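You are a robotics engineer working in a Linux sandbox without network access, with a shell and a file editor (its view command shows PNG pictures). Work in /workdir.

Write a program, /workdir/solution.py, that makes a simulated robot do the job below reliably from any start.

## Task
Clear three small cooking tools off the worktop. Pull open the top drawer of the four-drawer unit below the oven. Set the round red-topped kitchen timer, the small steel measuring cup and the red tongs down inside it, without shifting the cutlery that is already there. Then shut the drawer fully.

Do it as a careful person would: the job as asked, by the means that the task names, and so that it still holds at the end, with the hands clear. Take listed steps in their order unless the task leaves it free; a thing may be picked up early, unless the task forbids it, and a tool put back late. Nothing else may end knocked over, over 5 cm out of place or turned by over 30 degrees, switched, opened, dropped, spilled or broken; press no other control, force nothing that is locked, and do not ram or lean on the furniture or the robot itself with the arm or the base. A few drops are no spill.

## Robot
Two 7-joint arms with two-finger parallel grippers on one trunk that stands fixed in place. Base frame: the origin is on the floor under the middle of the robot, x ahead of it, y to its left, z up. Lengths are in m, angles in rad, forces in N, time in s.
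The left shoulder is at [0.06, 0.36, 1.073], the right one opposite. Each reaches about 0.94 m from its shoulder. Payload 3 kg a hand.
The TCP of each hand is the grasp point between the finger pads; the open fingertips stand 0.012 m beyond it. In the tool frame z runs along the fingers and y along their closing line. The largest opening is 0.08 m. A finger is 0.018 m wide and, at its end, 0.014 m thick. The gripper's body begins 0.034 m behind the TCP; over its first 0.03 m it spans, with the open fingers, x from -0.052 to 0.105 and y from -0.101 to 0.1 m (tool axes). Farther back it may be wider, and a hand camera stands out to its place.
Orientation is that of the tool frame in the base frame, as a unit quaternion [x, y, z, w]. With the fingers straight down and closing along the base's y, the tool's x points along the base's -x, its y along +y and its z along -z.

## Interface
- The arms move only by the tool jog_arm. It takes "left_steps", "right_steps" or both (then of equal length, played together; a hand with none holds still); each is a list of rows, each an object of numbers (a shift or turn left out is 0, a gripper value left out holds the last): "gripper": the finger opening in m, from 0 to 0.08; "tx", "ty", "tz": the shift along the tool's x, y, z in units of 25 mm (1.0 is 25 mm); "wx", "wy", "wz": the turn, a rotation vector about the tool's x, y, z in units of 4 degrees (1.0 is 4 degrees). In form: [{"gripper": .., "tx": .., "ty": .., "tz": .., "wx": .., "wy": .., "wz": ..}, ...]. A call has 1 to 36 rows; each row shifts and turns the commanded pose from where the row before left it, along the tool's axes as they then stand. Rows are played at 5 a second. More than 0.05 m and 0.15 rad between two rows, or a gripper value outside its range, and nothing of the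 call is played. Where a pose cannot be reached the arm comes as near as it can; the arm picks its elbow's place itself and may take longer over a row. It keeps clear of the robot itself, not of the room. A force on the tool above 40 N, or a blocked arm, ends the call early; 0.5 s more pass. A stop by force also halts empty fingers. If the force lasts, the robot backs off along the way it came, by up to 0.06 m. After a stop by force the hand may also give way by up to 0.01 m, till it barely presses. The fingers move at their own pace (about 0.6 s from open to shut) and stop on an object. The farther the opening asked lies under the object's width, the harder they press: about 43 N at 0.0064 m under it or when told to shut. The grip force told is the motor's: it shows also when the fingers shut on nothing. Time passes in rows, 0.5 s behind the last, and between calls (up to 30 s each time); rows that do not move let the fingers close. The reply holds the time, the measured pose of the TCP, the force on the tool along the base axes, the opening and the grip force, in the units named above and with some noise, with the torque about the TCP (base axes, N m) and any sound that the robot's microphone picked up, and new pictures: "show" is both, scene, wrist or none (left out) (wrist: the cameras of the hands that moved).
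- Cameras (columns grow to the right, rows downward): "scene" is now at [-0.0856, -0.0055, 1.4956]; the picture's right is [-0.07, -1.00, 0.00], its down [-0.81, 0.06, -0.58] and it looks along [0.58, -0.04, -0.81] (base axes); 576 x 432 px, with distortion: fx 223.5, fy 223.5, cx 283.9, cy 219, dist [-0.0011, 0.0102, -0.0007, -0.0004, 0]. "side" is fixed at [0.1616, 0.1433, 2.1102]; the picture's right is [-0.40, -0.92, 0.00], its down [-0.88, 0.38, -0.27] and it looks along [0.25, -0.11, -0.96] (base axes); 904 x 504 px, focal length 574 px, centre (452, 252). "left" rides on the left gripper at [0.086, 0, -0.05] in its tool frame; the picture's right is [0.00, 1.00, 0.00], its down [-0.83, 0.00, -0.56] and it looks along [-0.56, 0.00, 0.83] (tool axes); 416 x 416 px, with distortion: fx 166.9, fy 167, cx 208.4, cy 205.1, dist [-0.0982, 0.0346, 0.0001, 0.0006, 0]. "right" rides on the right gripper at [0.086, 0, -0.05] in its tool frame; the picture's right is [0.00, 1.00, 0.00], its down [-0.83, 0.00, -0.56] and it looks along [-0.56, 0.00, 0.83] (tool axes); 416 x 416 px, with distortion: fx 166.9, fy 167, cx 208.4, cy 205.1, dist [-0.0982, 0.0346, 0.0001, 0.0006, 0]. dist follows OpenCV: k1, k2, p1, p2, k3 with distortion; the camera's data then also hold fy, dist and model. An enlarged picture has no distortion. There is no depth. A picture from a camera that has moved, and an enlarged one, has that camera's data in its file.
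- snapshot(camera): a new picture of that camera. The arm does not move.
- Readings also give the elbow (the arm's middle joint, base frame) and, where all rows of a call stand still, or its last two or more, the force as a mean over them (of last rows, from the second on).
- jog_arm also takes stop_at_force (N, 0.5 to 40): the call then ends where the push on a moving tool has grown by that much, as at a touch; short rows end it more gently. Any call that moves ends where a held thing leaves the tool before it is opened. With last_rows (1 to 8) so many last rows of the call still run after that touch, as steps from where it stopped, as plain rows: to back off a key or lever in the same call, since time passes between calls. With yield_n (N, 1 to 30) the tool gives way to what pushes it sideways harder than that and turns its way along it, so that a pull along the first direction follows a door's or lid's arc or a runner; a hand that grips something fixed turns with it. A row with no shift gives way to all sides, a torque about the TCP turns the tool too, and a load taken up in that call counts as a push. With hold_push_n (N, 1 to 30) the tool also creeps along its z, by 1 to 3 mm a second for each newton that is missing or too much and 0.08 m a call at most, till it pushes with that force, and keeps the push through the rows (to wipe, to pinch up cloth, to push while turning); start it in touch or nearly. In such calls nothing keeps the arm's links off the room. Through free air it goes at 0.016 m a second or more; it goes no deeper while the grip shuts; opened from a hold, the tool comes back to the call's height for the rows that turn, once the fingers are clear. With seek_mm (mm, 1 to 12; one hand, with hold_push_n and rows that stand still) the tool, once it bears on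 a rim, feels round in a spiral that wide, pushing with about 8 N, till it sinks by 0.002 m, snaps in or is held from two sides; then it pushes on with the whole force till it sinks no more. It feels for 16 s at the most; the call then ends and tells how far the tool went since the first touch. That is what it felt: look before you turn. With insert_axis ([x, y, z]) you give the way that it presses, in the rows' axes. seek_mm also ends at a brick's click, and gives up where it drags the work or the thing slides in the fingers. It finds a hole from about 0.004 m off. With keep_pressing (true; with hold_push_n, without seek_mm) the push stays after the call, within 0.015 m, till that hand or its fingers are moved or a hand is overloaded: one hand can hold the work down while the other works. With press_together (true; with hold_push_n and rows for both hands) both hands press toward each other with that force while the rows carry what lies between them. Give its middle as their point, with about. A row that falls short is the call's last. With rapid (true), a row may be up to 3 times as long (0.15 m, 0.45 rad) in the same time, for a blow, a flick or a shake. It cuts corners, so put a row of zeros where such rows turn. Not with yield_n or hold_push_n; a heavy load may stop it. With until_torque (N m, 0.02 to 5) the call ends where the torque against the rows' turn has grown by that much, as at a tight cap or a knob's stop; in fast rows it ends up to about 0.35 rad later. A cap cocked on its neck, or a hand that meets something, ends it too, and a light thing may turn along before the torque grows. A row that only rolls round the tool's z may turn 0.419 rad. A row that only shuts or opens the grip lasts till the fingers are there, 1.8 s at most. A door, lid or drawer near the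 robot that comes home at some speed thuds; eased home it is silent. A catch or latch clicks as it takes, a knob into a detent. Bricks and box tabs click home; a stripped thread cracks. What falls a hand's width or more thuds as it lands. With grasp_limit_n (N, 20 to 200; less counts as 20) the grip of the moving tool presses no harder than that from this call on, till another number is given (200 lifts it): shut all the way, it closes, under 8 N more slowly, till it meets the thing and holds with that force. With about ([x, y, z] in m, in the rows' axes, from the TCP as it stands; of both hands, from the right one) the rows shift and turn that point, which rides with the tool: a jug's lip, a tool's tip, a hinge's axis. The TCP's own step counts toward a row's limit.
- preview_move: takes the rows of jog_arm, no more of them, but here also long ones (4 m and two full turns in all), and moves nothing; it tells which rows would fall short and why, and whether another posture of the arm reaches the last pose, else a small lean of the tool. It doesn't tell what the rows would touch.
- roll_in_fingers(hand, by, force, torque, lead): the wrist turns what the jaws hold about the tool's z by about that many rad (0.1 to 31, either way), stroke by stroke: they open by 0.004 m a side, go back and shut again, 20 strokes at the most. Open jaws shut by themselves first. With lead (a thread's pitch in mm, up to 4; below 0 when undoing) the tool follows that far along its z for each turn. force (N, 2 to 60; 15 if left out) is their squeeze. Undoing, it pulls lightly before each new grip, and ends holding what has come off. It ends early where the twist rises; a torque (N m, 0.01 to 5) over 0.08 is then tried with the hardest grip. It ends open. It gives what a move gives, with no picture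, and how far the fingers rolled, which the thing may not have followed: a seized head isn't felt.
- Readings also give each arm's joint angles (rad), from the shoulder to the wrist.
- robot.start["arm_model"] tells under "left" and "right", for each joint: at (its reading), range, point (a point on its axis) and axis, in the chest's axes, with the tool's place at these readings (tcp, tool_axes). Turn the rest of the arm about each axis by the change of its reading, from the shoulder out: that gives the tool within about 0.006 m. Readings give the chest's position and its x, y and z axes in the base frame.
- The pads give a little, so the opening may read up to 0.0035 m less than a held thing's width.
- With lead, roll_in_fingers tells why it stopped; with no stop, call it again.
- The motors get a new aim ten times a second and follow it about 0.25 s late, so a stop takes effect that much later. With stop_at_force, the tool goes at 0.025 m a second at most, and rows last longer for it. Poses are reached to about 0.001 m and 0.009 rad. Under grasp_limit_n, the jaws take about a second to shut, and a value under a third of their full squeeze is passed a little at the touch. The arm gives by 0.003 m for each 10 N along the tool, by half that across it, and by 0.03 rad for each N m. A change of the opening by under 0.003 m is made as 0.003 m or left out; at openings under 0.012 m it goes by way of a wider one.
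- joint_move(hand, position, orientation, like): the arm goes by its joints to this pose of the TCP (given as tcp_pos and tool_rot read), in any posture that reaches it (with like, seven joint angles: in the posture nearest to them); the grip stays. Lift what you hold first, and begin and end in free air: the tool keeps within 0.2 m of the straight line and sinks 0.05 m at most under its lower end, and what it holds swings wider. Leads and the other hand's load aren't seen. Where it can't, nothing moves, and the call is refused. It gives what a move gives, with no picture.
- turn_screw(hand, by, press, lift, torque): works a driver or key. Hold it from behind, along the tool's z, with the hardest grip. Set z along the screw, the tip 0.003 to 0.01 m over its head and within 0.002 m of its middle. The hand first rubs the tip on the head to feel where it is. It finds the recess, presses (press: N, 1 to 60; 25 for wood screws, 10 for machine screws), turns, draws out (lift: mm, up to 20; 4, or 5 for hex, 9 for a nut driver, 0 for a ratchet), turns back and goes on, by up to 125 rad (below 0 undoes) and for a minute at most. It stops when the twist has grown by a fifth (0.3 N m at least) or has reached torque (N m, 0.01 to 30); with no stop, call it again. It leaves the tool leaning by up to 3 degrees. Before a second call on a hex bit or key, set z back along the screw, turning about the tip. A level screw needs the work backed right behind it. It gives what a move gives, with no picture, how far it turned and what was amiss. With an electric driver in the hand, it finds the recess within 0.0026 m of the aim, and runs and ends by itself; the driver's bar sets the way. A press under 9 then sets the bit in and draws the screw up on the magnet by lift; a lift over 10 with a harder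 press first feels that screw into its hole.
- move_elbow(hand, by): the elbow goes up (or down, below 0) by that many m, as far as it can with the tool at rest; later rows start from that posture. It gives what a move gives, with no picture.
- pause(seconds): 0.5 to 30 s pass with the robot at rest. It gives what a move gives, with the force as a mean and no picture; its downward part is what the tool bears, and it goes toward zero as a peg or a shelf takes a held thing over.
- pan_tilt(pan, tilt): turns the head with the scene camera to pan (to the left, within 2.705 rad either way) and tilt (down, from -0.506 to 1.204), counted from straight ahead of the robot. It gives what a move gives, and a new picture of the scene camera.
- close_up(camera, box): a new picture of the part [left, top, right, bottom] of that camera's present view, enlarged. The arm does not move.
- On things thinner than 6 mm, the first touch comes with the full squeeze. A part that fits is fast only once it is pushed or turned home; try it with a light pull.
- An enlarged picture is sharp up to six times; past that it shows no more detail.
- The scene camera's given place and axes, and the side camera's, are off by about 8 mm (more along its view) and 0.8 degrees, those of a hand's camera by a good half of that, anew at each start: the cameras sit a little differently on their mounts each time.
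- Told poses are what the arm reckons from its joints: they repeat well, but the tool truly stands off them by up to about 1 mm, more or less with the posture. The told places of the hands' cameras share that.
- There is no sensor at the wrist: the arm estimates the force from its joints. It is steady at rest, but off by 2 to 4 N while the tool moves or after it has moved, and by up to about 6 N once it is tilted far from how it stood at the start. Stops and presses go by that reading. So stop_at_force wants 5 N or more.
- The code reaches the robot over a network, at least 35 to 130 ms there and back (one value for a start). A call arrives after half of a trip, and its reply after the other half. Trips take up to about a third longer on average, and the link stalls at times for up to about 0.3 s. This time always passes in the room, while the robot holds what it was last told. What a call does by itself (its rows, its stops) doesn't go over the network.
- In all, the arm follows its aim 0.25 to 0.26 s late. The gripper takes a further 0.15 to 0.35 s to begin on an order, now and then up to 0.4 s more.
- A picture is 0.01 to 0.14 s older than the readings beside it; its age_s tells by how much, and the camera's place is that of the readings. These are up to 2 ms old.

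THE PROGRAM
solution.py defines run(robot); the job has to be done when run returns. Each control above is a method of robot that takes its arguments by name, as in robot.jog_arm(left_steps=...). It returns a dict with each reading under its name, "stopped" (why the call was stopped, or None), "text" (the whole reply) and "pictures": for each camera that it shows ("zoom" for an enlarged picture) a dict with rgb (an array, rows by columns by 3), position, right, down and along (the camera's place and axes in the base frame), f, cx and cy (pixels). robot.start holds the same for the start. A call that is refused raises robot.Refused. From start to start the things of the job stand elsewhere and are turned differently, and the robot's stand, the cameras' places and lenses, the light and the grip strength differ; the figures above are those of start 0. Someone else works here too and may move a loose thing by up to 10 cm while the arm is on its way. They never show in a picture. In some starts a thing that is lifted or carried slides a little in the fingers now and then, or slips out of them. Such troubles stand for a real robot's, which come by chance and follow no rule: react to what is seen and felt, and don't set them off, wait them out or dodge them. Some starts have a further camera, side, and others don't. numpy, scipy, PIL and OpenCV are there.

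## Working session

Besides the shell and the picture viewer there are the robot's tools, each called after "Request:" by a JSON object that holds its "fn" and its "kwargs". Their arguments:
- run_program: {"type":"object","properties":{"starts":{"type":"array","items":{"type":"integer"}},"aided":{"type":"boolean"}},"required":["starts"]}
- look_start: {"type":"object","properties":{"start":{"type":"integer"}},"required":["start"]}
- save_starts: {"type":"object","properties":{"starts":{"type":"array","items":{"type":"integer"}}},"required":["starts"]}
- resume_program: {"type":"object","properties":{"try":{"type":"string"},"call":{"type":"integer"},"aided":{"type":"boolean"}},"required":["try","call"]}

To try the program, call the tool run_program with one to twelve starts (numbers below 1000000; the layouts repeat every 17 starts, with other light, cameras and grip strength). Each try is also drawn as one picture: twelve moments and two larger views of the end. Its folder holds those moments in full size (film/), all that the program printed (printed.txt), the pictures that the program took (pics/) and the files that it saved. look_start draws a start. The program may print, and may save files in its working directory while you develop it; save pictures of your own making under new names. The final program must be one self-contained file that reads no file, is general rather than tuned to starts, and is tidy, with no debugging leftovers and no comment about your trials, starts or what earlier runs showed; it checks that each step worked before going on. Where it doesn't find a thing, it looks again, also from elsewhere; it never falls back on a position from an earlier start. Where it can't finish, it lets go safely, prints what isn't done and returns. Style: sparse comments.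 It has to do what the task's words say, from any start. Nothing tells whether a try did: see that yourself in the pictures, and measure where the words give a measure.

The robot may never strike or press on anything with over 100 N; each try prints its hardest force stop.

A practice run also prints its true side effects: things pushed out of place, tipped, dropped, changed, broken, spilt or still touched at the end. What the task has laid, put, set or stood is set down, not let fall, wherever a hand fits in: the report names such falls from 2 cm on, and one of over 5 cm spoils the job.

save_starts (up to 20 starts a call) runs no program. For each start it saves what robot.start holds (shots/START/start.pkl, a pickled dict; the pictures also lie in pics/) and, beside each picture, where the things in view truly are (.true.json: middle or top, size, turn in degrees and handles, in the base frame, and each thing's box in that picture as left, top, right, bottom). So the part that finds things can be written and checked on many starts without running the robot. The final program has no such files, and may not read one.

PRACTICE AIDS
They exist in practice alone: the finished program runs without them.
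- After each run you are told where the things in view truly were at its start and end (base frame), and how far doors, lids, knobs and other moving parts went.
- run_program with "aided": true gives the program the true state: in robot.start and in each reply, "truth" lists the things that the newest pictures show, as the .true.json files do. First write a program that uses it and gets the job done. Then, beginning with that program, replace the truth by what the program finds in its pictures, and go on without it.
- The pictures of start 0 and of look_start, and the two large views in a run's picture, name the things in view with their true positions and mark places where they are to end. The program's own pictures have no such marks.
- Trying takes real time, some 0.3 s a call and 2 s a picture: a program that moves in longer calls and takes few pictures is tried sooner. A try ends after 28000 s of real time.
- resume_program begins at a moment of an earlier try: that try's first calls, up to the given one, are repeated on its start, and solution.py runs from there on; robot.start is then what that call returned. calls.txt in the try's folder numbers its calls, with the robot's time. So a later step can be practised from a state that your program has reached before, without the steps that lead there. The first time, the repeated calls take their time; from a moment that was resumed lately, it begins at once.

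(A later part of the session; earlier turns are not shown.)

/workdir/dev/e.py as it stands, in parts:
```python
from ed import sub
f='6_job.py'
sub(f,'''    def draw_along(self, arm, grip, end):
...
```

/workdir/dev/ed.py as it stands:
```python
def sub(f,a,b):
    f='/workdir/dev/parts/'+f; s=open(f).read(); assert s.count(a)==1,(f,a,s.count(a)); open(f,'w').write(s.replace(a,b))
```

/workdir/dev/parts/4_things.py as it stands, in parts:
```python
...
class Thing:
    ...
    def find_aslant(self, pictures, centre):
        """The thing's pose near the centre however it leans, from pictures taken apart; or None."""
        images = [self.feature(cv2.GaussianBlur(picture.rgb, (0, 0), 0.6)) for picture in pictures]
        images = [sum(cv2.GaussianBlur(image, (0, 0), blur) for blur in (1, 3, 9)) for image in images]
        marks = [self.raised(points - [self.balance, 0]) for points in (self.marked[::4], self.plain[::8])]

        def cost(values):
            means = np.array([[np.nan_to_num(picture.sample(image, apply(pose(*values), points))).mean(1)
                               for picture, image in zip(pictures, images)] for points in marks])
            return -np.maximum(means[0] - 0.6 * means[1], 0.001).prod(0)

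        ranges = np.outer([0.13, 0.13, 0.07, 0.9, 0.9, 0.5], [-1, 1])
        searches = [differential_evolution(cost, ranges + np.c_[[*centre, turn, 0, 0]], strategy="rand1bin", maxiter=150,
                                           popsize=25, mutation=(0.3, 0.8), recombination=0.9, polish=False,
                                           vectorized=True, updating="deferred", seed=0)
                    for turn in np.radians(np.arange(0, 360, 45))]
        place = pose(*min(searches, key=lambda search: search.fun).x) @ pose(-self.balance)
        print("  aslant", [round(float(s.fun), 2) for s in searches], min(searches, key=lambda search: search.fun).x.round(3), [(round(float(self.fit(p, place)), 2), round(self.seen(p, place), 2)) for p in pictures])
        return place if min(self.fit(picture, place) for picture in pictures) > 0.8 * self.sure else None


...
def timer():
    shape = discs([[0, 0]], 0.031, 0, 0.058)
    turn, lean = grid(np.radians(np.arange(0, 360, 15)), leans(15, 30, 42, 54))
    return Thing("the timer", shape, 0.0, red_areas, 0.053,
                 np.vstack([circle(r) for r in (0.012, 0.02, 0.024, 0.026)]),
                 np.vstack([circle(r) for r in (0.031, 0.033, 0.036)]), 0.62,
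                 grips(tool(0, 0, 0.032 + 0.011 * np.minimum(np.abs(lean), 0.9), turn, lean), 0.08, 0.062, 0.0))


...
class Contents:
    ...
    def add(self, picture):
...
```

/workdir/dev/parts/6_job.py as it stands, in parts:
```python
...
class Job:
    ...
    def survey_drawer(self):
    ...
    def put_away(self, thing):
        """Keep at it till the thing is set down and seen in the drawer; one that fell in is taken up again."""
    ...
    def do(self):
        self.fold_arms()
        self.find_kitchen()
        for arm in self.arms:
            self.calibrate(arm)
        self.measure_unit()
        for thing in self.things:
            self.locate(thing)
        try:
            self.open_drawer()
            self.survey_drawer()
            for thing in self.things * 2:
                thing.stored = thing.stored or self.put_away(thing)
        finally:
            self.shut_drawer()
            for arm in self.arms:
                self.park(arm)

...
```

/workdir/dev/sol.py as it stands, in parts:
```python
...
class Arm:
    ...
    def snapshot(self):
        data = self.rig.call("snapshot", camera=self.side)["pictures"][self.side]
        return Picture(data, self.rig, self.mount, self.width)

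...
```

```bash
cd /workdir/dev; python3 - <<'EOF'
from ed import sub
sub('4_things.py','(0.031, 0.033, 0.036)]), 0.62,','(0.031, 0.033, 0.036)]), 0.7,')
sub('6_job.py','''                thing.stored = thing.stored or self.put_away(thing)
''','''                thing.stored = thing.stored or self.put_away(thing)
                if thing.in_drawer and not thing.stored:
                    self.survey_drawer()
''')
sub('4_things.py','''        searches = [differential_evolution(cost, ranges + np.c_[[*centre, turn, 0, 0]], strategy="rand1bin", maxiter=150,
                                           popsize=25, mutation=(0.3, 0.8), recombination=0.9, polish=False,
                                           vectorized=True, updating="deferred", seed=0)
''','''        searches = [differential_evolution(cost, ranges + np.c_[[*centre, turn, 0, 0]], strategy="rand1bin", seed=0,
                                           maxiter=150, popsize=25, mutation=(0.3, 0.8), recombination=0.9,
                                           polish=False, vectorized=True, updating="deferred")
''')
EOF
./build.sh; python3 final.py; python3 -m pyflakes final_solution.py 2>&1 | head; python3 - <<'EOF'
import ast,re,collections
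s=open('/workdir/dev/final_solution.py').read(); t=ast.parse(s)
names=collections.Counter(re.findall(r'[A-Za-z_]\w*',s))
defs=set()
for n in ast.walk(t):
    if isinstance(n,(ast.FunctionDef,ast.ClassDef)): defs.add(n.name)
    if isinstance(n,ast.Name) and isinstance(n.ctx,ast.Store): defs.add(n.id)
    if isinstance(n,ast.Attribute) and isinstance(n.ctx,ast.Store): defs.add(n.attr)
print('used once:',[d for d in defs if names[d]<2])
for f in ast.walk(t):
    if isinstance(f,ast.FunctionDef):
        st={n.id for n in ast.walk(f) if isinstance(n,ast.Name) and isinstance(n.ctx,ast.Store)}|{a.arg for a in f.args.args}
        ld={n.id for n in ast.walk(f) if isinstance(n,ast.Name) and isinstance(n.ctx,ast.Load)}
        if st-ld-{'_','self'}: print(f.name,st-ld-{'_','self'})
EOF
grep -n "print(" final_solution.py; cp final_solution.py ../solution.py; cp final_solution.py final_v2c.py; cp -r parts parts_v2c
```

```text
1525 lines; long:
python3.13: No module named pyflakes
used once: ['run']
1248:        print(f"Could not see {thing.name} anywhere.")
1374:                    print(f"Found no way to carry {thing.name} to a place in the drawer.")
1381:                print(f"Trying again: {trouble}.")
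1466:                print(f"Trying again: {trouble}.")
1522:        print(f"Stopped: {trouble}.")
1524:    print(f"Not done: {', '.join(undone)}." if undone else "All three are in the drawer and it is shut.")
```

Request:
{"fn": "run_program", "kwargs": {"starts": [114,115,116,117,118,119,120,121,122,123,124,125]}}

```text
start 114: the program ran to its end; ended at 409 s after 199 calls; force stops 0; side effects: none; picture: runs/034_start114/film.png
truly, at the start (base frame, m): top drawer middle [0.938, 0.281, 0.779], slid to 0.0 (shut 0.0, open 0.475); kitchen timer middle [0.536, 0.409, 0.927], turned 6.0 degrees; measuring cup middle [0.406, 0.689, 0.936], turned -155.0 degrees; tongs middle [0.745, 0.453, 0.925], turned 45.0 degrees; dial middle [0.536, 0.409, 0.958], turned to 0.0 degrees (shut 0.0, open 355.0)
truly, at the end (base frame, m): top drawer middle [0.938, 0.281, 0.779], slid to 0.0003 (shut 0.0, open 0.475); kitchen timer middle [0.993, 0.429, 0.778], turned 100.0 degrees; measuring cup middle [0.9, 0.453, 0.786], turned -105.0 degrees; tongs middle [1.095, 0.315, 0.775], turned -26.0 degrees
truly, parts that move: top drawer slides from 0 (shut) to 475 (open) mm: 0 at the start, 0 to 468.1 on the way, 0.3 at the end; dial turns from 0 (shut) to 355 (open) degrees: 0 at the start, 0 to 0 on the way, 0 at the end; oven door turns from 0 (shut) to 88 (open) degrees: 0 at the start, 0 to 0 on the way, 0 at the end; oven mode dial turns from 0 (shut) to 120 (open) degrees: 0 at the start, 0 to 0 on the way, 0 at the end; oven temperature dial turns from 0 (shut) to 250 (open) degrees: 0 at the start, 0 to 0 on the way, 0 at the end; oven timer dial turns from 0 (shut) to 270 (open) degrees: 0 at the start, 0 to 0 on the way, 0 at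 the end; second drawer slides from 0 (shut) to 475 (open) mm: 0 at the start, 0 to 0 on the way, 0 at the end; third drawer slides from 0 (shut) to 475 (open) mm: 0 at the start, 0 to 0 on the way, 0 at the end
Trying again: the timer had been moved.
All three are in the drawer and it is shut.

start 115: the program ran to its end; ended at 450 s after 219 calls; force stops 0; side effects: none; picture: runs/034_start115/film.png
truly, at the start (base frame, m): top drawer middle [1.012, -0.265, 0.779], slid to 0.0 (shut 0.0, open 0.475); kitchen timer middle [0.96, 0.156, 0.927], turned -165.0 degrees; measuring cup middle [0.935, 0.431, 0.936], turned -82.0 degrees; tongs middle [0.887, -0.049, 0.925], turned 10.0 degrees
truly, at the end (base frame, m): top drawer middle [1.012, -0.265, 0.779], slid to 0.0001 (shut 0.0, open 0.475); kitchen timer middle [1.174, -0.116, 0.778], turned -131.0 degrees; measuring cup middle [1.176, -0.236, 0.786], turned -54.0 degrees; tongs middle [1.167, -0.358, 0.775], turned -58.0 degrees
truly, parts that move: top drawer slides from 0 (shut) to 475 (open) mm: 0 at the start, 0 to 467.5 on the way, 0.1 at the end; dial turns from 0 (shut) to 355 (open) degrees: 0 at the start, 0 to 0 on the way, 0 at the end; second drawer slides from 0 (shut) to 475 (open) mm: 0 at the start, 0 to 0 on the way, 0 at the end; third drawer slides from 0 (shut) to 475 (open) mm: 0 at the start, 0 to 0 on the way, 0 at the end; oven door turns from 0 (shut) to 88 (open) degrees: 0 at the start, 0 to 0 on the way, 0 at the end
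All three are in the drawer and it is shut.

start 116: the program ran to its end; ended at 509 s after 240 calls; force stops 0; side effects: none; picture: runs/034_start116/film.png
truly, at the start (base frame, m): top drawer middle [0.862, -0.215, 0.779], slid to 0.0 (shut 0.0, open 0.475); kitchen timer middle [0.814, 0.214, 0.927], turned -74.0 degrees; measuring cup middle [0.774, 0.365, 0.936], turned 19.0 degrees; tongs middle [0.82, 0.003, 0.925], turned 171.0 degrees; dial middle [0.814, 0.214, 0.958], turned to 0.0 degrees (shut 0.0, open 355.0); pot holder middle [0.735, -0.335, 0.916]; worktop oven plug middle [0.95, -0.538, 1.07], turned -180.0 degrees
truly, at the end (base frame, m): top drawer middle [0.862, -0.215, 0.779], slid to 0.0 (shut 0.0, open 0.475); kitchen timer middle [1.028, -0.054, 0.778], turned -75.0 degrees; measuring cup middle [1.027, -0.126, 0.786], turned 161.0 degrees; tongs middle [0.952, -0.288, 0.775], turned 95.0 degrees
truly, parts that move: top drawer slides from 0 (shut) to 475 (open) mm: 0 at the start, 0 to 462.5 on the way, 0 at the end; dial turns from 0 (shut) to 355 (open) degrees: 0 at the start, 0 to 0 on the way, 0 at the end; oven door turns from 0 (shut) to 88 (open) degrees: 0 at the start, 0 to 0 on the way, 0 at the end; second drawer slides from 0 (shut) to 475 (open) mm: 0 at the start, 0 to 0 on the way, 0 at the end; third drawer slides from 0 (shut) to 475 (open) mm: 0 at the start, 0 to 0 on the way, 0 at the end; oven temperature dial turns from 0 (shut) to 250 (open) degrees: 0 at the start, 0 to 0 on the way, 0 at the end; oven mode dial turns from 0 (shut) to 120 (open) degrees: 0 at the start, 0 to 0 on the way, 0 at the end
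Trying again: the measuring cup had been moved.
Trying again: the left hand was stopped: stopped in row 10 (left hand): the held thing left the tool; the commanded pose is now the measured one.
All three are in the drawer and it is shut.

start 117: the program ran to its end; ended at 424 s after 205 calls; force stops 0; side effects: none; picture: runs/034_start117/film.png
truly, at the start (base frame, m): top drawer middle [1.044, 0.104, 0.779], slid to 0.0 (shut 0.0, open 0.475); kitchen timer middle [0.612, 0.291, 0.927], turned 93.0 degrees; measuring cup middle [0.454, 0.537, 0.936], turned 118.0 degrees; tongs middle [0.736, 0.365, 0.925], turned -53.0 degrees; dial middle [0.612, 0.291, 0.958], turned to 0.0 degrees (shut 0.0, open 355.0)
truly, at the end (base frame, m): top drawer middle [1.044, 0.104, 0.779], slid to -0.0 (shut 0.0, open 0.475); kitchen timer middle [1.237, 0.189, 0.778], turned 92.0 degrees; measuring cup middle [1.026, 0.352, 0.786], turned -137.0 degrees; tongs middle [1.124, 0.177, 0.775], turned 128.0 degrees
truly, parts that move: top drawer slides from 0 (shut) to 475 (open) mm: 0 at the start, 0 to 467 on the way, -0 at the end; dial turns from 0 (shut) to 355 (open) degrees: 0 at the start, 0 to 0 on the way, 0 at the end; oven door turns from 0 (shut) to 88 (open) degrees: 0 at the start, 0 to 0 on the way, 0 at the end; second drawer slides from 0 (shut) to 475 (open) mm: 0 at the start, 0 to 0 on the way, 0 at the end; third drawer slides from 0 (shut) to 475 (open) mm: 0 at the start, 0 to 0 on the way, 0 at the end
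All three are in the drawer and it is shut.

start 118: the program ran to its end; ended at 411 s after 204 calls; force stops 0; side effects: none; picture: runs/034_start118/film.png
truly, at the start (base frame, m): top drawer middle [0.973, 0.245, 0.779], slid to 0.0 (shut 0.0, open 0.475); kitchen timer middle [0.514, 0.537, 0.927], turned -50.0 degrees; measuring cup middle [0.501, 0.684, 0.936], turned -41.0 degrees; tongs middle [0.732, 0.317, 0.925], turned 137.0 degrees; dial middle [0.514, 0.537, 0.958], turned to 0.0 degrees (shut 0.0, open 355.0)
truly, at the end (base frame, m): top drawer middle [0.973, 0.245, 0.779], slid to 0.0 (shut 0.0, open 0.475); kitchen timer middle [0.998, 0.393, 0.778], turned -44.0 degrees; measuring cup middle [0.918, 0.432, 0.786], turned -97.0 degrees; tongs middle [1.133, 0.282, 0.775], turned -22.0 degrees
truly, parts that move: top drawer slides from 0 (shut) to 475 (open) mm: 0 at the start, 0 to 465.8 on the way, 0 at the end; dial turns from 0 (shut) to 355 (open) degrees: 0 at the start, 0 to 0.1 on the way, 0.1 at the end; oven door turns from 0 (shut) to 88 (open) degrees: 0 at the start, 0 to 0 on the way, 0 at the end; second drawer slides from 0 (shut) to 475 (open) mm: 0 at the start, 0 to 0 on the way, 0 at the end; third drawer slides from 0 (shut) to 475 (open) mm: 0 at the start, 0 to 0 on the way, 0 at the end; right base cupboard door turns from 0 (shut) to 108 (open) degrees: 0 at the start, 0 to 0 on the way, 0 at the end
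Trying again: the timer had been moved.
All three are in the drawer and it is shut.

start 119: the program ran to its end; ended at 509 s after 244 calls; force stops 0; side effects: none; picture: runs/034_start119/film.png
truly, at the start (base frame, m): top drawer middle [0.862, -0.215, 0.779], slid to 0.0 (shut 0.0, open 0.475); kitchen timer middle [0.652, -0.01, 0.927], turned 155.0 degrees; measuring cup middle [0.697, 0.371, 0.936], turned -166.0 degrees; tongs middle [0.843, -0.012, 0.925], turned -14.0 degrees; dial middle [0.652, -0.01, 0.958], turned to 0.0 degrees (shut 0.0, open 355.0); pot holder middle [0.735, -0.335, 0.916]
truly, at the end (base frame, m): top drawer middle [0.862, -0.215, 0.779], slid to 0.0 (shut 0.0, open 0.475); kitchen timer middle [1.0, -0.143, 0.778], turned -17.0 degrees; measuring cup middle [0.954, -0.065, 0.786], turned -165.0 degrees; tongs middle [0.984, -0.295, 0.775], turned -77.0 degrees
truly, parts that move: top drawer slides from 0 (shut) to 475 (open) mm: 0 at the start, 0 to 462.4 on the way, 0 at the end; dial turns from 0 (shut) to 355 (open) degrees: 0 at the start, 0 to 0.2 on the way, 0.2 at the end; oven door turns from 0 (shut) to 88 (open) degrees: 0 at the start, 0 to 0 on the way, 0 at the end; second drawer slides from 0 (shut) to 475 (open) mm: 0 at the start, 0 to 0 on the way, 0 at the end; third drawer slides from 0 (shut) to 475 (open) mm: 0 at the start, 0 to 0 on the way, 0 at the end; right base cupboard door turns from 0 (shut) to 108 (open) degrees: 0 at the start, 0 to 0 on the way, 0 at the end; oven temperature dial turns from 0 (shut) to 250 (open) degrees: 0 at the start, 0 to 0 on the way, 0 at the end; oven mode dial turns from 0 (shut) to 120 (open) degrees: 0 at the start, 0 to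 0 on the way, 0 at the end
Trying again: the right hand was stopped: stopped in row 11 (right hand): the held thing left the tool; the commanded pose is now the measured one.
Trying again: the left hand was stopped: stopped in row 4 (left hand): the held thing left the tool; the commanded pose is now the measured one.
All three are in the drawer and it is shut.

start 120: the program ran to its end; ended at 524 s after 272 calls; force stops 0; side effects: none; picture: runs/034_start120/film.png
truly, at the start (base frame, m): top drawer middle [1.044, 0.104, 0.779], slid to 0.0 (shut 0.0, open 0.475); kitchen timer middle [0.555, 0.383, 0.927], turned 74.0 degrees; measuring cup middle [0.459, 0.585, 0.936], turned 83.0 degrees; tongs middle [0.768, 0.179, 0.925], turned -115.0 degrees; dial middle [0.555, 0.383, 0.958], turned to 0.0 degrees (shut 0.0, open 355.0)
truly, at the end (base frame, m): top drawer middle [1.044, 0.104, 0.779], slid to 0.0 (shut 0.0, open 0.475); kitchen timer middle [1.053, 0.253, 0.778], turned 85.0 degrees; measuring cup middle [0.988, 0.314, 0.786], turned -141.0 degrees; tongs middle [1.164, 0.228, 0.775], turned -70.0 degrees
truly, parts that move: top drawer slides from 0 (shut) to 475 (open) mm: 0 at the start, 0 to 468.7 on the way, 0 at the end; dial turns from 0 (shut) to 355 (open) degrees: 0 at the start, 0 to 0 on the way, 0 at the end; oven door turns from 0 (shut) to 88 (open) degrees: 0 at the start, 0 to 0 on the way, 0 at the end; second drawer slides from 0 (shut) to 475 (open) mm: 0 at the start, 0 to 0 on the way, 0 at the end; third drawer slides from 0 (shut) to 475 (open) mm: 0 at the start, 0 to 0 on the way, 0 at the end; right base cupboard door turns from 0 (shut) to 108 (open) degrees: 0 at the start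, 0 to 0 on the way, 0 at the end
Trying again: the left hand was stopped: stopped in row 7 (left hand): the held thing left the tool; the commanded pose is now the measured one.
Trying again: the left hand was stopped: stopped in row 4 (left hand): the held thing left the tool; the commanded pose is now the measured one.
All three are in the drawer and it is shut.

start 121: the program ran to its end; ended at 419 s after 198 calls; force stops 0; side effects: none; picture: runs/034_start121/film.png
truly, at the start (base frame, m): top drawer middle [0.973, 0.033, 0.779], slid to 0.0 (shut 0.0, open 0.475); kitchen timer middle [0.585, 0.404, 0.927], turned 96.0 degrees; measuring cup middle [0.577, 0.191, 0.936], turned -157.0 degrees; tongs middle [0.701, 0.107, 0.925], turned -148.0 degrees; dial middle [0.585, 0.404, 0.958], turned to 0.0 degrees (shut 0.0, open 355.0)
truly, at the end (base frame, m): top drawer middle [0.973, 0.033, 0.779], slid to -0.0 (shut 0.0, open 0.475); kitchen timer middle [1.018, 0.234, 0.778], turned 97.0 degrees; measuring cup middle [0.926, 0.222, 0.786], turned -99.0 degrees; tongs middle [1.089, 0.048, 0.775], turned 137.0 degrees
truly, parts that move: top drawer slides from 0 (shut) to 475 (open) mm: 0 at the start, 0 to 469.4 on the way, -0 at the end; dial turns from 0 (shut) to 355 (open) degrees: 0 at the start, 0 to 0 on the way, 0 at the end; oven door turns from 0 (shut) to 88 (open) degrees: 0 at the start, 0 to 0 on the way, 0 at the end; second drawer slides from 0 (shut) to 475 (open) mm: 0 at the start, 0 to 0 on the way, 0 at the end; third drawer slides from 0 (shut) to 475 (open) mm: 0 at the start, 0 to 0 on the way, 0 at the end
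All three are in the drawer and it is shut.

start 122: the program ran to its end; ended at 434 s after 200 calls; force stops 0; side effects: none; picture: runs/034_start122/film.png
truly, at the start (base frame, m): top drawer middle [0.862, -0.215, 0.779], slid to 0.0 (shut 0.0, open 0.475); kitchen timer middle [0.821, 0.142, 0.927], turned 93.0 degrees; measuring cup middle [0.784, 0.281, 0.936], turned -147.0 degrees; tongs middle [0.804, -0.01, 0.925], turned -9.0 degrees; dial middle [0.821, 0.142, 0.958], turned to 0.0 degrees (shut 0.0, open 355.0); pot holder middle [0.735, -0.335, 0.916]
truly, at the end (base frame, m): top drawer middle [0.862, -0.215, 0.779], slid to -0.0 (shut 0.0, open 0.475); kitchen timer middle [0.993, -0.168, 0.778], turned 47.0 degrees; measuring cup middle [0.956, -0.063, 0.786], turned -145.0 degrees; tongs middle [0.982, -0.303, 0.775], turned -76.0 degrees
truly, parts that move: top drawer slides from 0 (shut) to 475 (open) mm: 0 at the start, 0 to 462.5 on the way, -0 at the end; dial turns from 0 (shut) to 355 (open) degrees: 0 at the start, 0 to 0.1 on the way, 0.1 at the end; oven door turns from 0 (shut) to 88 (open) degrees: 0 at the start, 0 to 0 on the way, 0 at the end; second drawer slides from 0 (shut) to 475 (open) mm: 0 at the start, 0 to 0 on the way, 0 at the end; third drawer slides from 0 (shut) to 475 (open) mm: 0 at the start, 0 to 0 on the way, 0 at the end; oven temperature dial turns from 0 (shut) to 250 (open) degrees: 0 at the start, 0 to 0 on the way, 0 at the end; oven mode dial turns from 0 (shut) to 120 (open) degrees: 0 at the start, 0 to 0 on the way, 0 at the end
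All three are in the drawer and it is shut.

start 123: the program ran to its end; ended at 464 s after 219 calls; force stops 0; side effects: none; picture: runs/034_start123/film.png
truly, at the start (base frame, m): top drawer middle [0.938, 0.281, 0.779], slid to 0.0 (shut 0.0, open 0.475); kitchen timer middle [0.445, 0.507, 0.927], turned 111.0 degrees; measuring cup middle [0.501, 0.703, 0.936], turned 166.0 degrees; tongs middle [0.602, 0.448, 0.925], turned 76.0 degrees; dial middle [0.445, 0.507, 0.958], turned to 0.0 degrees (shut 0.0, open 355.0); pot holder middle [0.933, 0.106, 0.916]
truly, at the end (base frame, m): top drawer middle [0.938, 0.281, 0.779], slid to -0.0 (shut 0.0, open 0.475); kitchen timer middle [1.021, 0.439, 0.778], turned 111.0 degrees; measuring cup middle [0.926, 0.463, 0.786], turned -134.0 degrees; tongs middle [1.081, 0.329, 0.775], turned -39.0 degrees
truly, parts that move: top drawer slides from 0 (shut) to 475 (open) mm: 0 at the start, 0 to 469.1 on the way, -0 at the end; dial turns from 0 (shut) to 355 (open) degrees: 0 at the start, 0 to 0.1 on the way, 0.1 at the end; oven door turns from 0 (shut) to 88 (open) degrees: 0 at the start, 0 to 0 on the way, 0 at the end; second drawer slides from 0 (shut) to 475 (open) mm: 0 at the start, 0 to 0 on the way, 0 at the end; third drawer slides from 0 (shut) to 475 (open) mm: 0 at the start, 0 to 0 on the way, 0 at the end; right base cupboard door turns from 0 (shut) to 108 (open) degrees: 0 at the start, 0 to 0 on the way, 0 at the end
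Trying again: the left hand was stopped: stopped in row 1 (left hand): the held thing left the tool; the commanded pose is now the measured one.
Trying again: the tongs had been moved.
All three are in the drawer and it is shut.

start 124: the program ran to its end; ended at 390 s after 196 calls; force stops 0; side effects: none; picture: runs/034_start124/film.png
truly, at the start (base frame, m): top drawer middle [0.973, 0.245, 0.779], slid to 0.0 (shut 0.0, open 0.475); kitchen timer middle [0.663, 0.363, 0.927], turned 15.0 degrees; measuring cup middle [0.502, 0.626, 0.936], turned -93.0 degrees; tongs middle [0.735, 0.459, 0.925], turned -45.0 degrees; dial middle [0.663, 0.363, 0.958], turned to 0.0 degrees (shut 0.0, open 355.0)
truly, at the end (base frame, m): top drawer middle [0.973, 0.245, 0.779], slid to 0.0003 (shut 0.0, open 0.475); kitchen timer middle [1.029, 0.42, 0.778], turned 15.0 degrees; measuring cup middle [0.93, 0.437, 0.786], turned -92.0 degrees; tongs middle [1.139, 0.28, 0.775], turned -26.0 degrees
truly, parts that move: top drawer slides from 0 (shut) to 475 (open) mm: 0 at the start, 0 to 464.9 on the way, 0.3 at the end; dial turns from 0 (shut) to 355 (open) degrees: 0 at the start, 0 to 0 on the way, 0 at the end; oven door turns from 0 (shut) to 88 (open) degrees: 0 at the start, 0 to 0 on the way, 0 at the end; second drawer slides from 0 (shut) to 475 (open) mm: 0 at the start, 0 to 0 on the way, 0 at the end; third drawer slides from 0 (shut) to 475 (open) mm: 0 at the start, 0 to 0 on the way, 0 at the end
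All three are in the drawer and it is shut.

start 125: the program ran to its end; ended at 352 s after 180 calls; force stops 0; side effects: none; picture: runs/034_start125/film.png
truly, at the start (base frame, m): top drawer middle [0.761, 0.316, 0.779], slid to 0.0 (shut 0.0, open 0.475); kitchen timer middle [0.465, 0.474, 0.927], turned -48.0 degrees; measuring cup middle [0.247, 0.688, 0.936], turned -13.0 degrees; tongs middle [0.523, 0.53, 0.925], turned -45.0 degrees; dial middle [0.465, 0.474, 0.958], turned to 0.0 degrees (shut 0.0, open 355.0); wooden spatula middle [0.636, 0.693, 0.916], turned 39.0 degrees; pot holder middle [0.757, 0.142, 0.916]
truly, at the end (base frame, m): top drawer middle [0.761, 0.316, 0.779], slid to 0.0 (shut 0.0, open 0.475); kitchen timer middle [0.66, 0.234, 0.778], turned -51.0 degrees; measuring cup middle [0.767, 0.392, 0.786], turned -167.0 degrees; tongs middle [0.687, 0.333, 0.784], turned -32.0 degrees
truly, parts that move: top drawer slides from 0 (shut) to 475 (open) mm: 0 at the start, 0 to 332.8 on the way, 0 at the end; dial turns from 0 (shut) to 355 (open) degrees: 0 at the start, 0 to 0 on the way, 0 at the end; oven door turns from 0 (shut) to 88 (open) degrees: 0 at the start, 0 to 0 on the way, 0 at the end; oven mode dial turns from 0 (shut) to 120 (open) degrees: 0 at the start, 0 to 0 on the way, 0 at the end; oven timer dial turns from 0 (shut) to 270 (open) degrees: 0 at the start, 0 to 0 on the way, 0 at the end; second drawer slides from 0 (shut) to 475 (open) mm: 0 at the start, 0 to 0 on the way, 0 at the end; oven temperature dial turns from 0 (shut) to 250 (open) degrees: 0 at the start, 0 to 0 on the way, 0 at the end; third drawer slides from 0 (shut) to 475 (open) mm: 0 at the start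, 0 to 0 on the way, 0 at the end
All three are in the drawer and it is shut.
```

View /workdir/runs/034_start125/film.png

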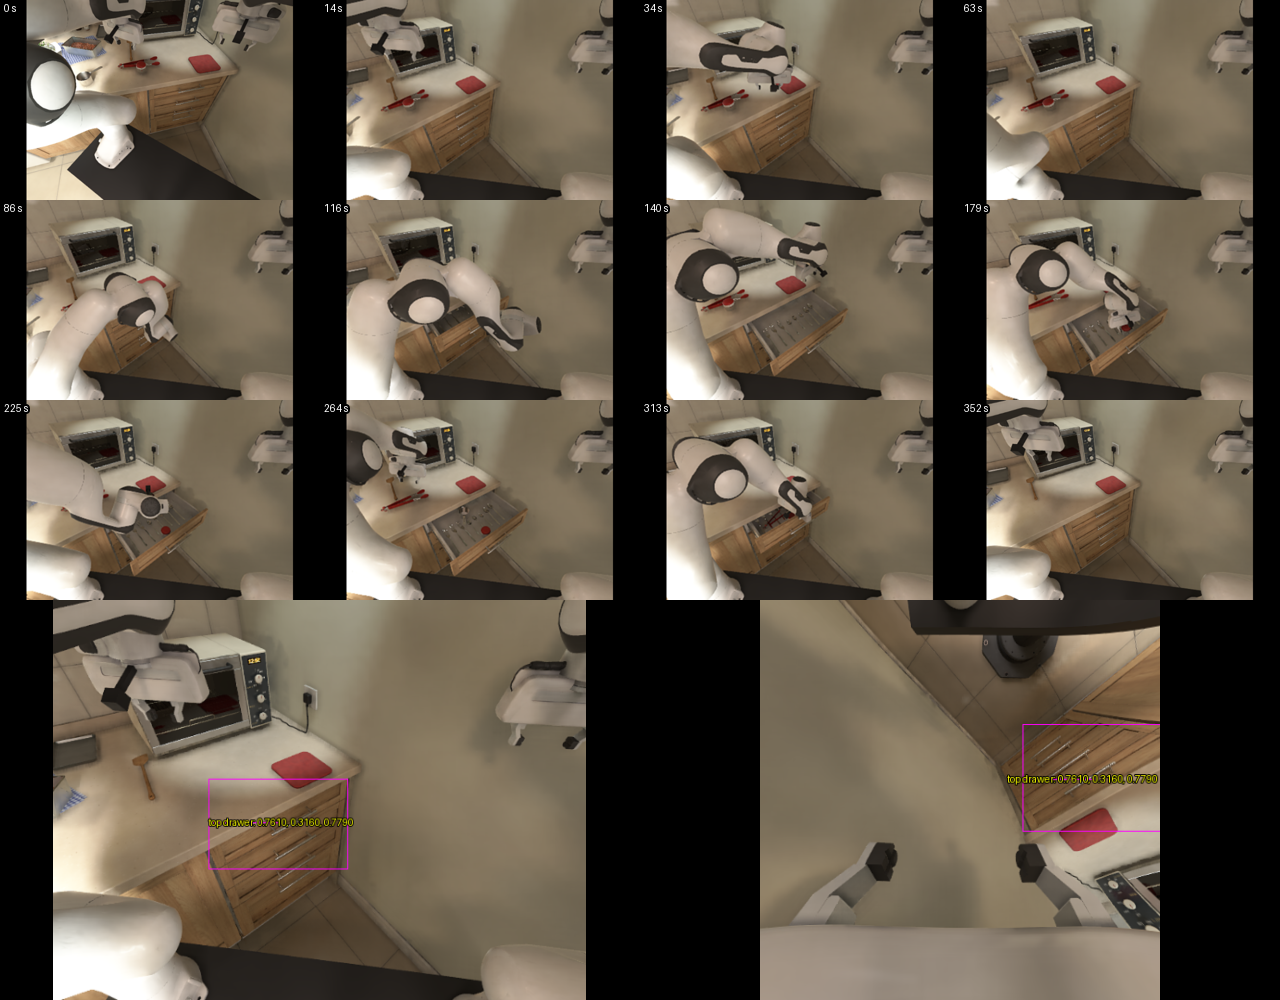

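Request:
{"fn": "run_program", "kwargs": {"starts": [126,127,128,129,130]}}

```text
start 126: the program ran to its end; ended at 510 s after 253 calls; force stops 0; side effects: none; picture: runs/035_start126/film.png
truly, at the start (base frame, m): top drawer middle [0.973, 0.175, 0.779], slid to 0.0 (shut 0.0, open 0.475); kitchen timer middle [0.644, 0.352, 0.927], turned -105.0 degrees; measuring cup middle [0.414, 0.539, 0.936], turned 45.0 degrees; tongs middle [0.753, 0.274, 0.925], turned 29.0 degrees; dial middle [0.644, 0.352, 0.958], turned to 0.0 degrees (shut 0.0, open 355.0)
truly, at the end (base frame, m): top drawer middle [0.973, 0.175, 0.779], slid to 0.0 (shut 0.0, open 0.475); kitchen timer middle [1.141, 0.283, 0.778], turned -108.0 degrees; measuring cup middle [0.97, 0.351, 0.786], turned -119.0 degrees; tongs middle [1.122, 0.23, 0.775], turned -24.0 degrees
truly, parts that move: top drawer slides from 0 (shut) to 475 (open) mm: 0 at the start, 0 to 466.2 on the way, 0 at the end; dial turns from 0 (shut) to 355 (open) degrees: 0 at the start, 0 to 1.5 on the way, 0.9 at the end; oven door turns from 0 (shut) to 88 (open) degrees: 0 at the start, 0 to 0 on the way, 0 at the end; second drawer slides from 0 (shut) to 475 (open) mm: 0 at the start, 0 to 0 on the way, 0 at the end; third drawer slides from 0 (shut) to 475 (open) mm: 0 at the start, 0 to 0 on the way, 0 at the end
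Trying again: the fingers missed the timer.
Trying again: the left hand was stopped: stopped in row 4 (left hand): the held thing left the tool; the commanded pose is now the measured one.
All three are in the drawer and it is shut.

start 127: the program ran to its end; ended at 352 s after 183 calls; force stops 0; side effects: none; picture: runs/035_start127/film.png
truly, at the start (base frame, m): top drawer middle [0.903, 0.316, 0.779], slid to 0.0 (shut 0.0, open 0.475); kitchen timer middle [0.742, 0.49, 0.927], turned -38.0 degrees; measuring cup middle [0.371, 0.761, 0.936], turned -146.0 degrees; tongs middle [0.533, 0.6, 0.925], turned 52.0 degrees; dial middle [0.742, 0.49, 0.958], turned to 0.0 degrees (shut 0.0, open 355.0)
truly, at the end (base frame, m): top drawer middle [0.903, 0.316, 0.779], slid to 0.0 (shut 0.0, open 0.475); kitchen timer middle [0.881, 0.514, 0.778], turned -128.0 degrees; measuring cup middle [0.926, 0.455, 0.786], turned -149.0 degrees; tongs middle [1.064, 0.349, 0.775], turned -20.0 degrees
truly, parts that move: top drawer slides from 0 (shut) to 475 (open) mm: 0 at the start, 0 to 470.3 on the way, 0 at the end; dial turns from 0 (shut) to 355 (open) degrees: 0 at the start, 0 to 0 on the way, 0 at the end; oven door turns from 0 (shut) to 88 (open) degrees: 0 at the start, 0 to 0 on the way, 0 at the end; oven rack slides from 0 (shut) to 160 (open) mm: 0 at the start, 0 to 0 on the way, 0 at the end; second drawer slides from 0 (shut) to 475 (open) mm: 0 at the start, 0 to 0 on the way, 0 at the end; third drawer slides from 0 (shut) to 475 (open) mm: 0 at the start, 0 to 0 on the way, 0 at the end; oven mode dial turns from 0 (shut) to 120 (open) degrees: 0 at the start, 0 to 0 on the way, 0 at the end; oven temperature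 dial turns from 0 (shut) to 250 (open) degrees: 0 at the start, 0 to 0 on the way, 0 at the end
All three are in the drawer and it is shut.

start 128: the program ran to its end; ended at 412 s after 204 calls; force stops 0; side effects: none; picture: runs/035_start128/film.png
truly, at the start (base frame, m): top drawer middle [1.044, 0.104, 0.779], slid to 0.0 (shut 0.0, open 0.475); kitchen timer middle [0.725, 0.187, 0.927], turned 82.0 degrees; measuring cup middle [0.564, 0.332, 0.936], turned -70.0 degrees; tongs middle [0.826, 0.275, 0.925], turned -39.0 degrees; dial middle [0.725, 0.187, 0.958], turned to 0.0 degrees (shut 0.0, open 355.0)
truly, at the end (base frame, m): top drawer middle [1.044, 0.103, 0.779], slid to 0.0007 (shut 0.0, open 0.475); kitchen timer middle [1.267, 0.072, 0.778], turned 79.0 degrees; measuring cup middle [1.225, 0.124, 0.786], turned -128.0 degrees; tongs middle [1.083, 0.247, 0.775], turned -42.0 degrees
truly, parts that move: top drawer slides from 0 (shut) to 475 (open) mm: 0 at the start, 0 to 469.9 on the way, 0.7 at the end; dial turns from 0 (shut) to 355 (open) degrees: 0 at the start, 0 to 0 on the way, 0 at the end; oven door turns from 0 (shut) to 88 (open) degrees: 0 at the start, 0 to 0 on the way, 0 at the end; second drawer slides from 0 (shut) to 475 (open) mm: 0 at the start, 0 to 0 on the way, 0 at the end; third drawer slides from 0 (shut) to 475 (open) mm: 0 at the start, 0 to 0 on the way, 0 at the end
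All three are in the drawer and it is shut.

start 129: the program ran to its end; ended at 366 s after 188 calls; force stops 0; side effects: none; picture: runs/035_start129/film.png
truly, at the start (base frame, m): top drawer middle [0.832, 0.174, 0.779], slid to 0.0 (shut 0.0, open 0.475); kitchen timer middle [0.558, 0.39, 0.927], turned 143.0 degrees; measuring cup middle [0.459, 0.513, 0.936], turned 123.0 degrees; tongs middle [0.639, 0.313, 0.925], turned 53.0 degrees; dial middle [0.558, 0.39, 0.958], turned to 0.0 degrees (shut 0.0, open 355.0); pot holder middle [0.827, 0.0, 0.916]
truly, at the end (base frame, m): top drawer middle [0.832, 0.174, 0.779], slid to -0.0 (shut 0.0, open 0.475); kitchen timer middle [0.791, 0.386, 0.778], turned 176.0 degrees; measuring cup middle [0.888, 0.318, 0.786], turned -167.0 degrees; tongs middle [0.958, 0.212, 0.775], turned -25.0 degrees
truly, parts that move: top drawer slides from 0 (shut) to 475 (open) mm: 0 at the start, 0 to 435.2 on the way, -0 at the end; dial turns from 0 (shut) to 355 (open) degrees: 0 at the start, 0 to 0 on the way, 0 at the end; oven door turns from 0 (shut) to 88 (open) degrees: 0 at the start, 0 to 0 on the way, 0 at the end; oven mode dial turns from 0 (shut) to 120 (open) degrees: 0 at the start, 0 to 0 on the way, 0 at the end; oven temperature dial turns from 0 (shut) to 250 (open) degrees: 0 at the start, 0 to 0 on the way, 0 at the end; oven timer dial turns from 0 (shut) to 270 (open) degrees: 0 at the start, 0 to 0 on the way, 0 at the end; oven rack slides from 0 (shut) to 160 (open) mm: 0 at the start, 0 to 0 on the way, 0 at the end; second drawer slides from 0 (shut) to 475 (open) mm: 0 at the start, 0 to 0 on the way, 0 at the end
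All three are in the drawer and it is shut.

start 130: the program ran to its end; ended at 408 s after 205 calls; force stops 1, the hardest at 40 N; side effects: none; picture: runs/035_start130/film.png
truly, at the start (base frame, m): top drawer middle [0.938, 0.21, 0.779], slid to 0.0 (shut 0.0, open 0.475); kitchen timer middle [0.66, 0.295, 0.927], turned -97.0 degrees; measuring cup middle [0.542, 0.421, 0.936], turned 140.0 degrees; tongs middle [0.7, 0.41, 0.925], turned 133.0 degrees; dial middle [0.66, 0.295, 0.958], turned to 0.0 degrees (shut 0.0, open 355.0)
truly, at the end (base frame, m): top drawer middle [0.938, 0.21, 0.779], slid to 0.0003 (shut 0.0, open 0.475); kitchen timer middle [0.885, 0.438, 0.778], turned -95.0 degrees; measuring cup middle [0.93, 0.355, 0.786], turned -143.0 degrees; tongs middle [1.087, 0.235, 0.775], turned -32.0 degrees
truly, parts that move: top drawer slides from 0 (shut) to 475 (open) mm: 0 at the start, 0 to 467.9 on the way, 0.3 at the end; dial turns from 0 (shut) to 355 (open) degrees: 0 at the start, 0 to 0.1 on the way, 0.1 at the end; oven door turns from 0 (shut) to 88 (open) degrees: 0 at the start, 0 to 0 on the way, 0 at the end; second drawer slides from 0 (shut) to 475 (open) mm: 0 at the start, 0 to 0 on the way, 0 at the end; third drawer slides from 0 (shut) to 475 (open) mm: 0 at the start, 0 to 0 on the way, 0 at the end
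Trying again: the drawer stopped short.
All three are in the drawer and it is shut.
```

```bash
cd /workdir; cat runs/035_start130/printed.txt; sed -n 40,95p runs/035_start130/calls.txt | cut -c1-200; echo ...; tail -42 runs/035_start130/calls.txt | tr '\n' ';'; ls runs/035_start130/film
```

```text
Trying again: the drawer stopped short.
All three are in the drawer and it is shut.
40 68.3 s jog_arm
41 69.5 s jog_arm
42 70.7 s jog_arm
43 72.1 s jog_arm
44 73.4 s jog_arm
45 79.4 s jog_arm
46 81.0 s jog_arm
47 82.2 s jog_arm
48 83.4 s jog_arm
49 89.0 s jog_arm
50 89.8 s jog_arm
51 91.0 s jog_arm
52 92.3 s jog_arm
53 98.2 s joint_move
54 100.3 s joint_move
55 102.5 s joint_move
56 104.0 s joint_move
57 106.1 s joint_move
58 108.0 s joint_move
59 108.1 s preview_move
60 109.3 s jog_arm
61 112.3 s jog_arm
62 113.5 s jog_arm
63 114.7 s jog_arm
64 115.9 s jog_arm
65 117.1 s jog_arm
66 118.3 s jog_arm
67 124.0 s joint_move
68 126.0 s joint_move
69 127.9 s joint_move
70 128.8 s joint_move
71 130.5 s joint_move
72 130.6 s preview_move
73 131.4 s jog_arm
74 134.4 s jog_arm
75 135.8 s jog_arm
76 148.4 s jog_arm
77 149.2 s jog_arm
78 150.9 s jog_arm
79 152.1 s jog_arm
80 152.9 s jog_arm
81 155.1 s joint_move
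82 156.9 s joint_move
83 158.7 s joint_move
84 160.6 s joint_move
85 162.2 s joint_move
86 163.5 s jog_arm
87 163.6 s snapshot
88 163.8 s close_up
89 166.2 s joint_move
90 168.1 s joint_move
91 168.2 s snapshot
92 168.3 s close_up
93 170.8 s joint_move
94 173.1 s joint_move
95 173.2 s snapshot
...
164 317.4 s jog_arm;165 319.8 s jog_arm;166 322.1 s jog_arm;167 326.2 s jog_arm;168 327.5 s jog_arm;169 331.1 s jog_arm;170 333.6 s joint_move;171 334.8 s jog_arm;172 334.9 s snapshot;173 335.1 s close_up;174 337.5 s joint_move;175 340.3 s joint_move;176 342.2 s joint_move;177 343.8 s joint_move;178 345.4 s joint_move;179 345.5 s preview_move;180 346.3 s jog_arm;181 349.4 s jog_arm;182 351.1 s jog_arm;183 363.7 s jog_arm;184 364.5 s jog_arm;185 366.2 s jog_arm;186 367.4 s jog_arm;187 368.2 s jog_arm;188 371.2 s joint_move;189 373.3 s joint_move;190 377.2 s joint_move;191 379.1 s joint_move;192 380.8 s joint_move;193 380.9 s preview_move;194 382.9 s jog_arm;195 385.5 s jog_arm;196 386.9 s jog_arm;197 393.4 s jog_arm;198 396.2 s jog_arm;199 397.1 s jog_arm;200 399.1 s jog_arm;201 400.1 s jog_arm;202 401.0 s jog_arm;203 404.0 s joint_move;204 406.2 s joint_move;205 408.2 s joint_move;00_0s.png
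01_14s.png
02_40s.png
03_66s.png
04_89s.png
05_112s.png
06_134s.png
07_166s.png
08_227s.png
09_298s.png
10_364s.png
11_408s.png
```

View /workdir/runs/035_start130/film.png

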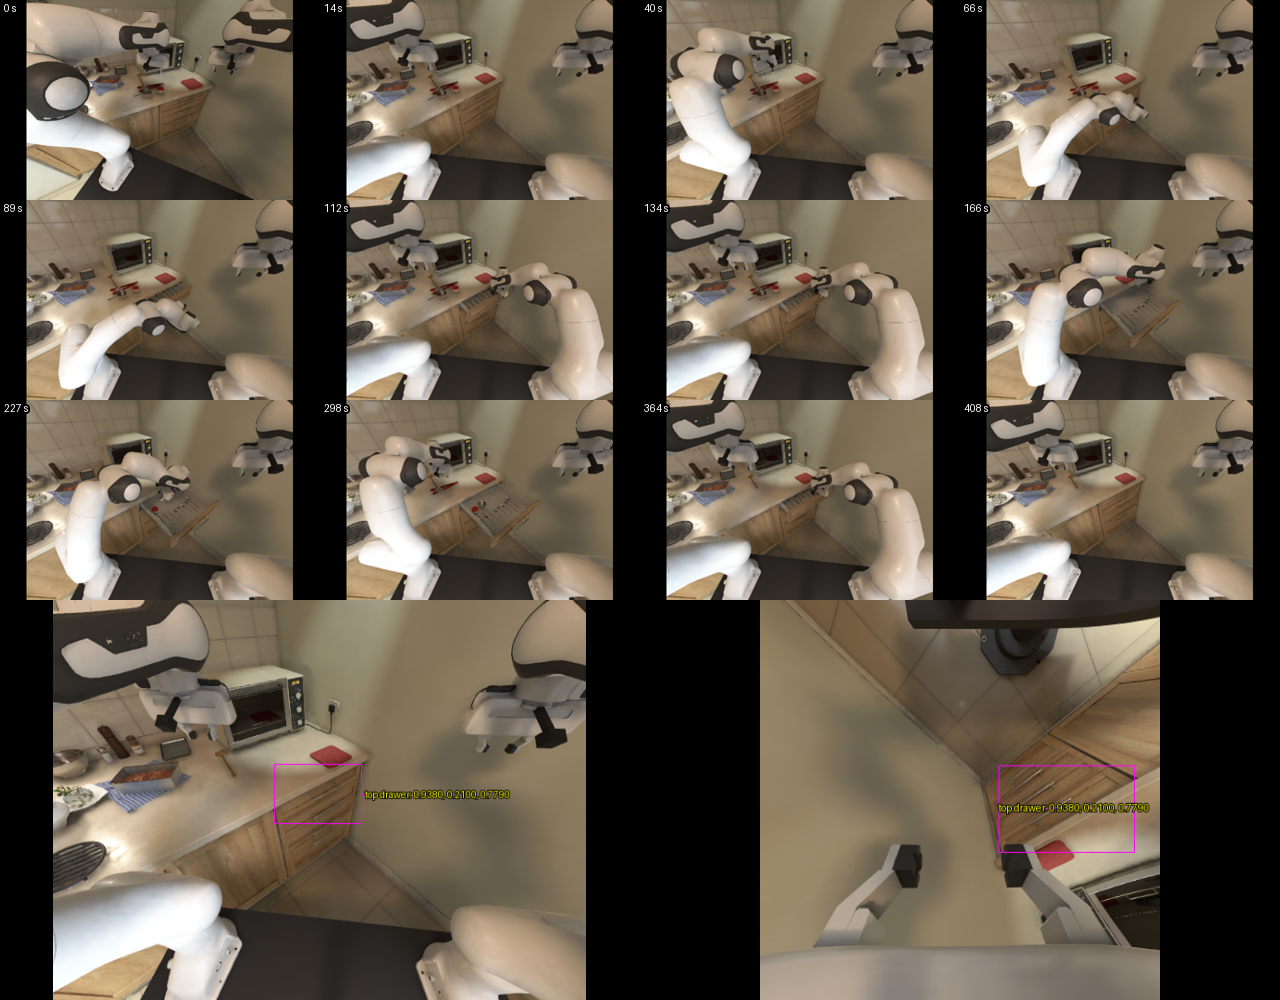

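```bash
cd /workdir; cat > solution.py <<'EOF'
def run(robot):
    s=robot.start
    print(s.get('stopped')); print({k:s[k] for k in s if k.startswith('right_') and k not in('right_elbow',)})
    print(s.get('text','')[:600])
    robot.snapshot(camera='right'); robot.snapshot(camera='scene')
EOF
```

```text
(no output)
```

Request:
{"fn": "resume_program", "kwargs": {"try": "035_start130", "call": 62, "aided": true}}

```text
start 130: the program ran to its end; ended at 114 s after 2 calls; force stops 1, the hardest at 40 N; side effects: drawers drawer4 is still touched; picture: runs/036_start130/film.png
truly, at the start (base frame, m): top drawer middle [0.938, 0.21, 0.779], slid to 0.0 (shut 0.0, open 0.475); kitchen timer middle [0.66, 0.295, 0.927], turned -97.0 degrees; measuring cup middle [0.542, 0.421, 0.936], turned 140.0 degrees; tongs middle [0.7, 0.41, 0.925], turned 133.0 degrees; dial middle [0.66, 0.295, 0.958], turned to 0.0 degrees (shut 0.0, open 355.0)
truly, at the end (base frame, m): top drawer middle [0.818, 0.09, 0.779], slid to 0.17 (shut 0.0, open 0.475); kitchen timer middle [0.66, 0.295, 0.927], turned -97.0 degrees; measuring cup middle [0.542, 0.421, 0.936], turned 140.0 degrees; tongs middle [0.7, 0.41, 0.925], turned 133.0 degrees; teaspoon middle [0.843, 0.016, 0.767], turned 48.0 degrees; spoon middle [0.883, -0.023, 0.769], turned 42.0 degrees; teaspoon middle [0.811, 0.063, 0.767], turned 45.0 degrees; teaspoon middle [0.764, 0.096, 0.767], turned 42.0 degrees; spoon middle [0.93, -0.056, 0.769], turned 45.0 degrees; pot holder middle [0.933, 0.036, 0.916]; fork middle [0.725, 0.135, 0.771], turned 48.0 degrees; fork middle [0.692, 0.182, 0.771], turned 45.0 degrees; fork middle [0.645, 0.214, 0.771], turned 42.0 degrees;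 dial middle [0.66, 0.295, 0.958], turned to 0.0 degrees (shut 0.0, open 355.0); second drawer middle [0.938, 0.21, 0.635], slid to 0.0 (shut 0.0, open 0.475)
truly, parts that move: top drawer slides from 0 (shut) to 475 (open) mm: 0 at the start, 0 to 170 on the way, 170 at the end; dial turns from 0 (shut) to 355 (open) degrees: 0 at the start, 0 to 0 on the way, 0 at the end; oven door turns from 0 (shut) to 88 (open) degrees: 0 at the start, 0 to 0 on the way, 0 at the end; second drawer slides from 0 (shut) to 475 (open) mm: 0 at the start, 0 to 0 on the way, 0 at the end; third drawer slides from 0 (shut) to 475 (open) mm: 0 at the start, 0 to 0 on the way, 0 at the end
stopped in row 1 (right hand): the force on the tool passed its limit at 40 N (the readings are from after the stop); the commanded pose is now the measured one
{'right_tcp_pos': [0.7341, -0.1053, 0.8564], 'right_tool_rot': [0.382, 0.924, 0.0, -0.002], 'right_force': [-0.1, -1.4, 1.7], 'right_mean force': [1.33, -0.51, 1.84], 'right_ft_torque': [0.23, -0.16, -0.06], 'right_gripper_width': 0.018, 'right_gripper_force': 42.5, 'right_joint angles': [0.379, 0.784, -0.023, 1.459, 0.024, 0.901, 1.131]}
time_s: 113.5
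left_tcp_pos: [0.3998, 0.3606, 1.2768]
left_tool_rot: [0.0, 1.0, -0.001, 0.002]
left_force: [2.5, -0.8, 0.8]
left_mean force: [2.42, -0.57, 1.02]
left_ft_torque: [-0.12, 0.25, -0.04]
left_gripper_width: 0.0407
left_gripper_force: 0.0
left_joint angles: [0.0, -0.653, -0.002, 2.152, 0.0, 1.637, -0.002]
left_elbow: [-0.0661, 0.3601, 1.3739]
right_tcp_pos: [0.7341, -0.1053, 0.8564]
right_tool_rot: [0.382, 0.924, 0.0, -0.002]
right_force: [-0.1, -1.4, 1.7]
right_mean force: [1.33, -0.51, 1.84]
right_ft_torque: [0.23, -0.16, -0.06]
right_gripper_width: 0.018
right_gripper_force: 42.5
r
```

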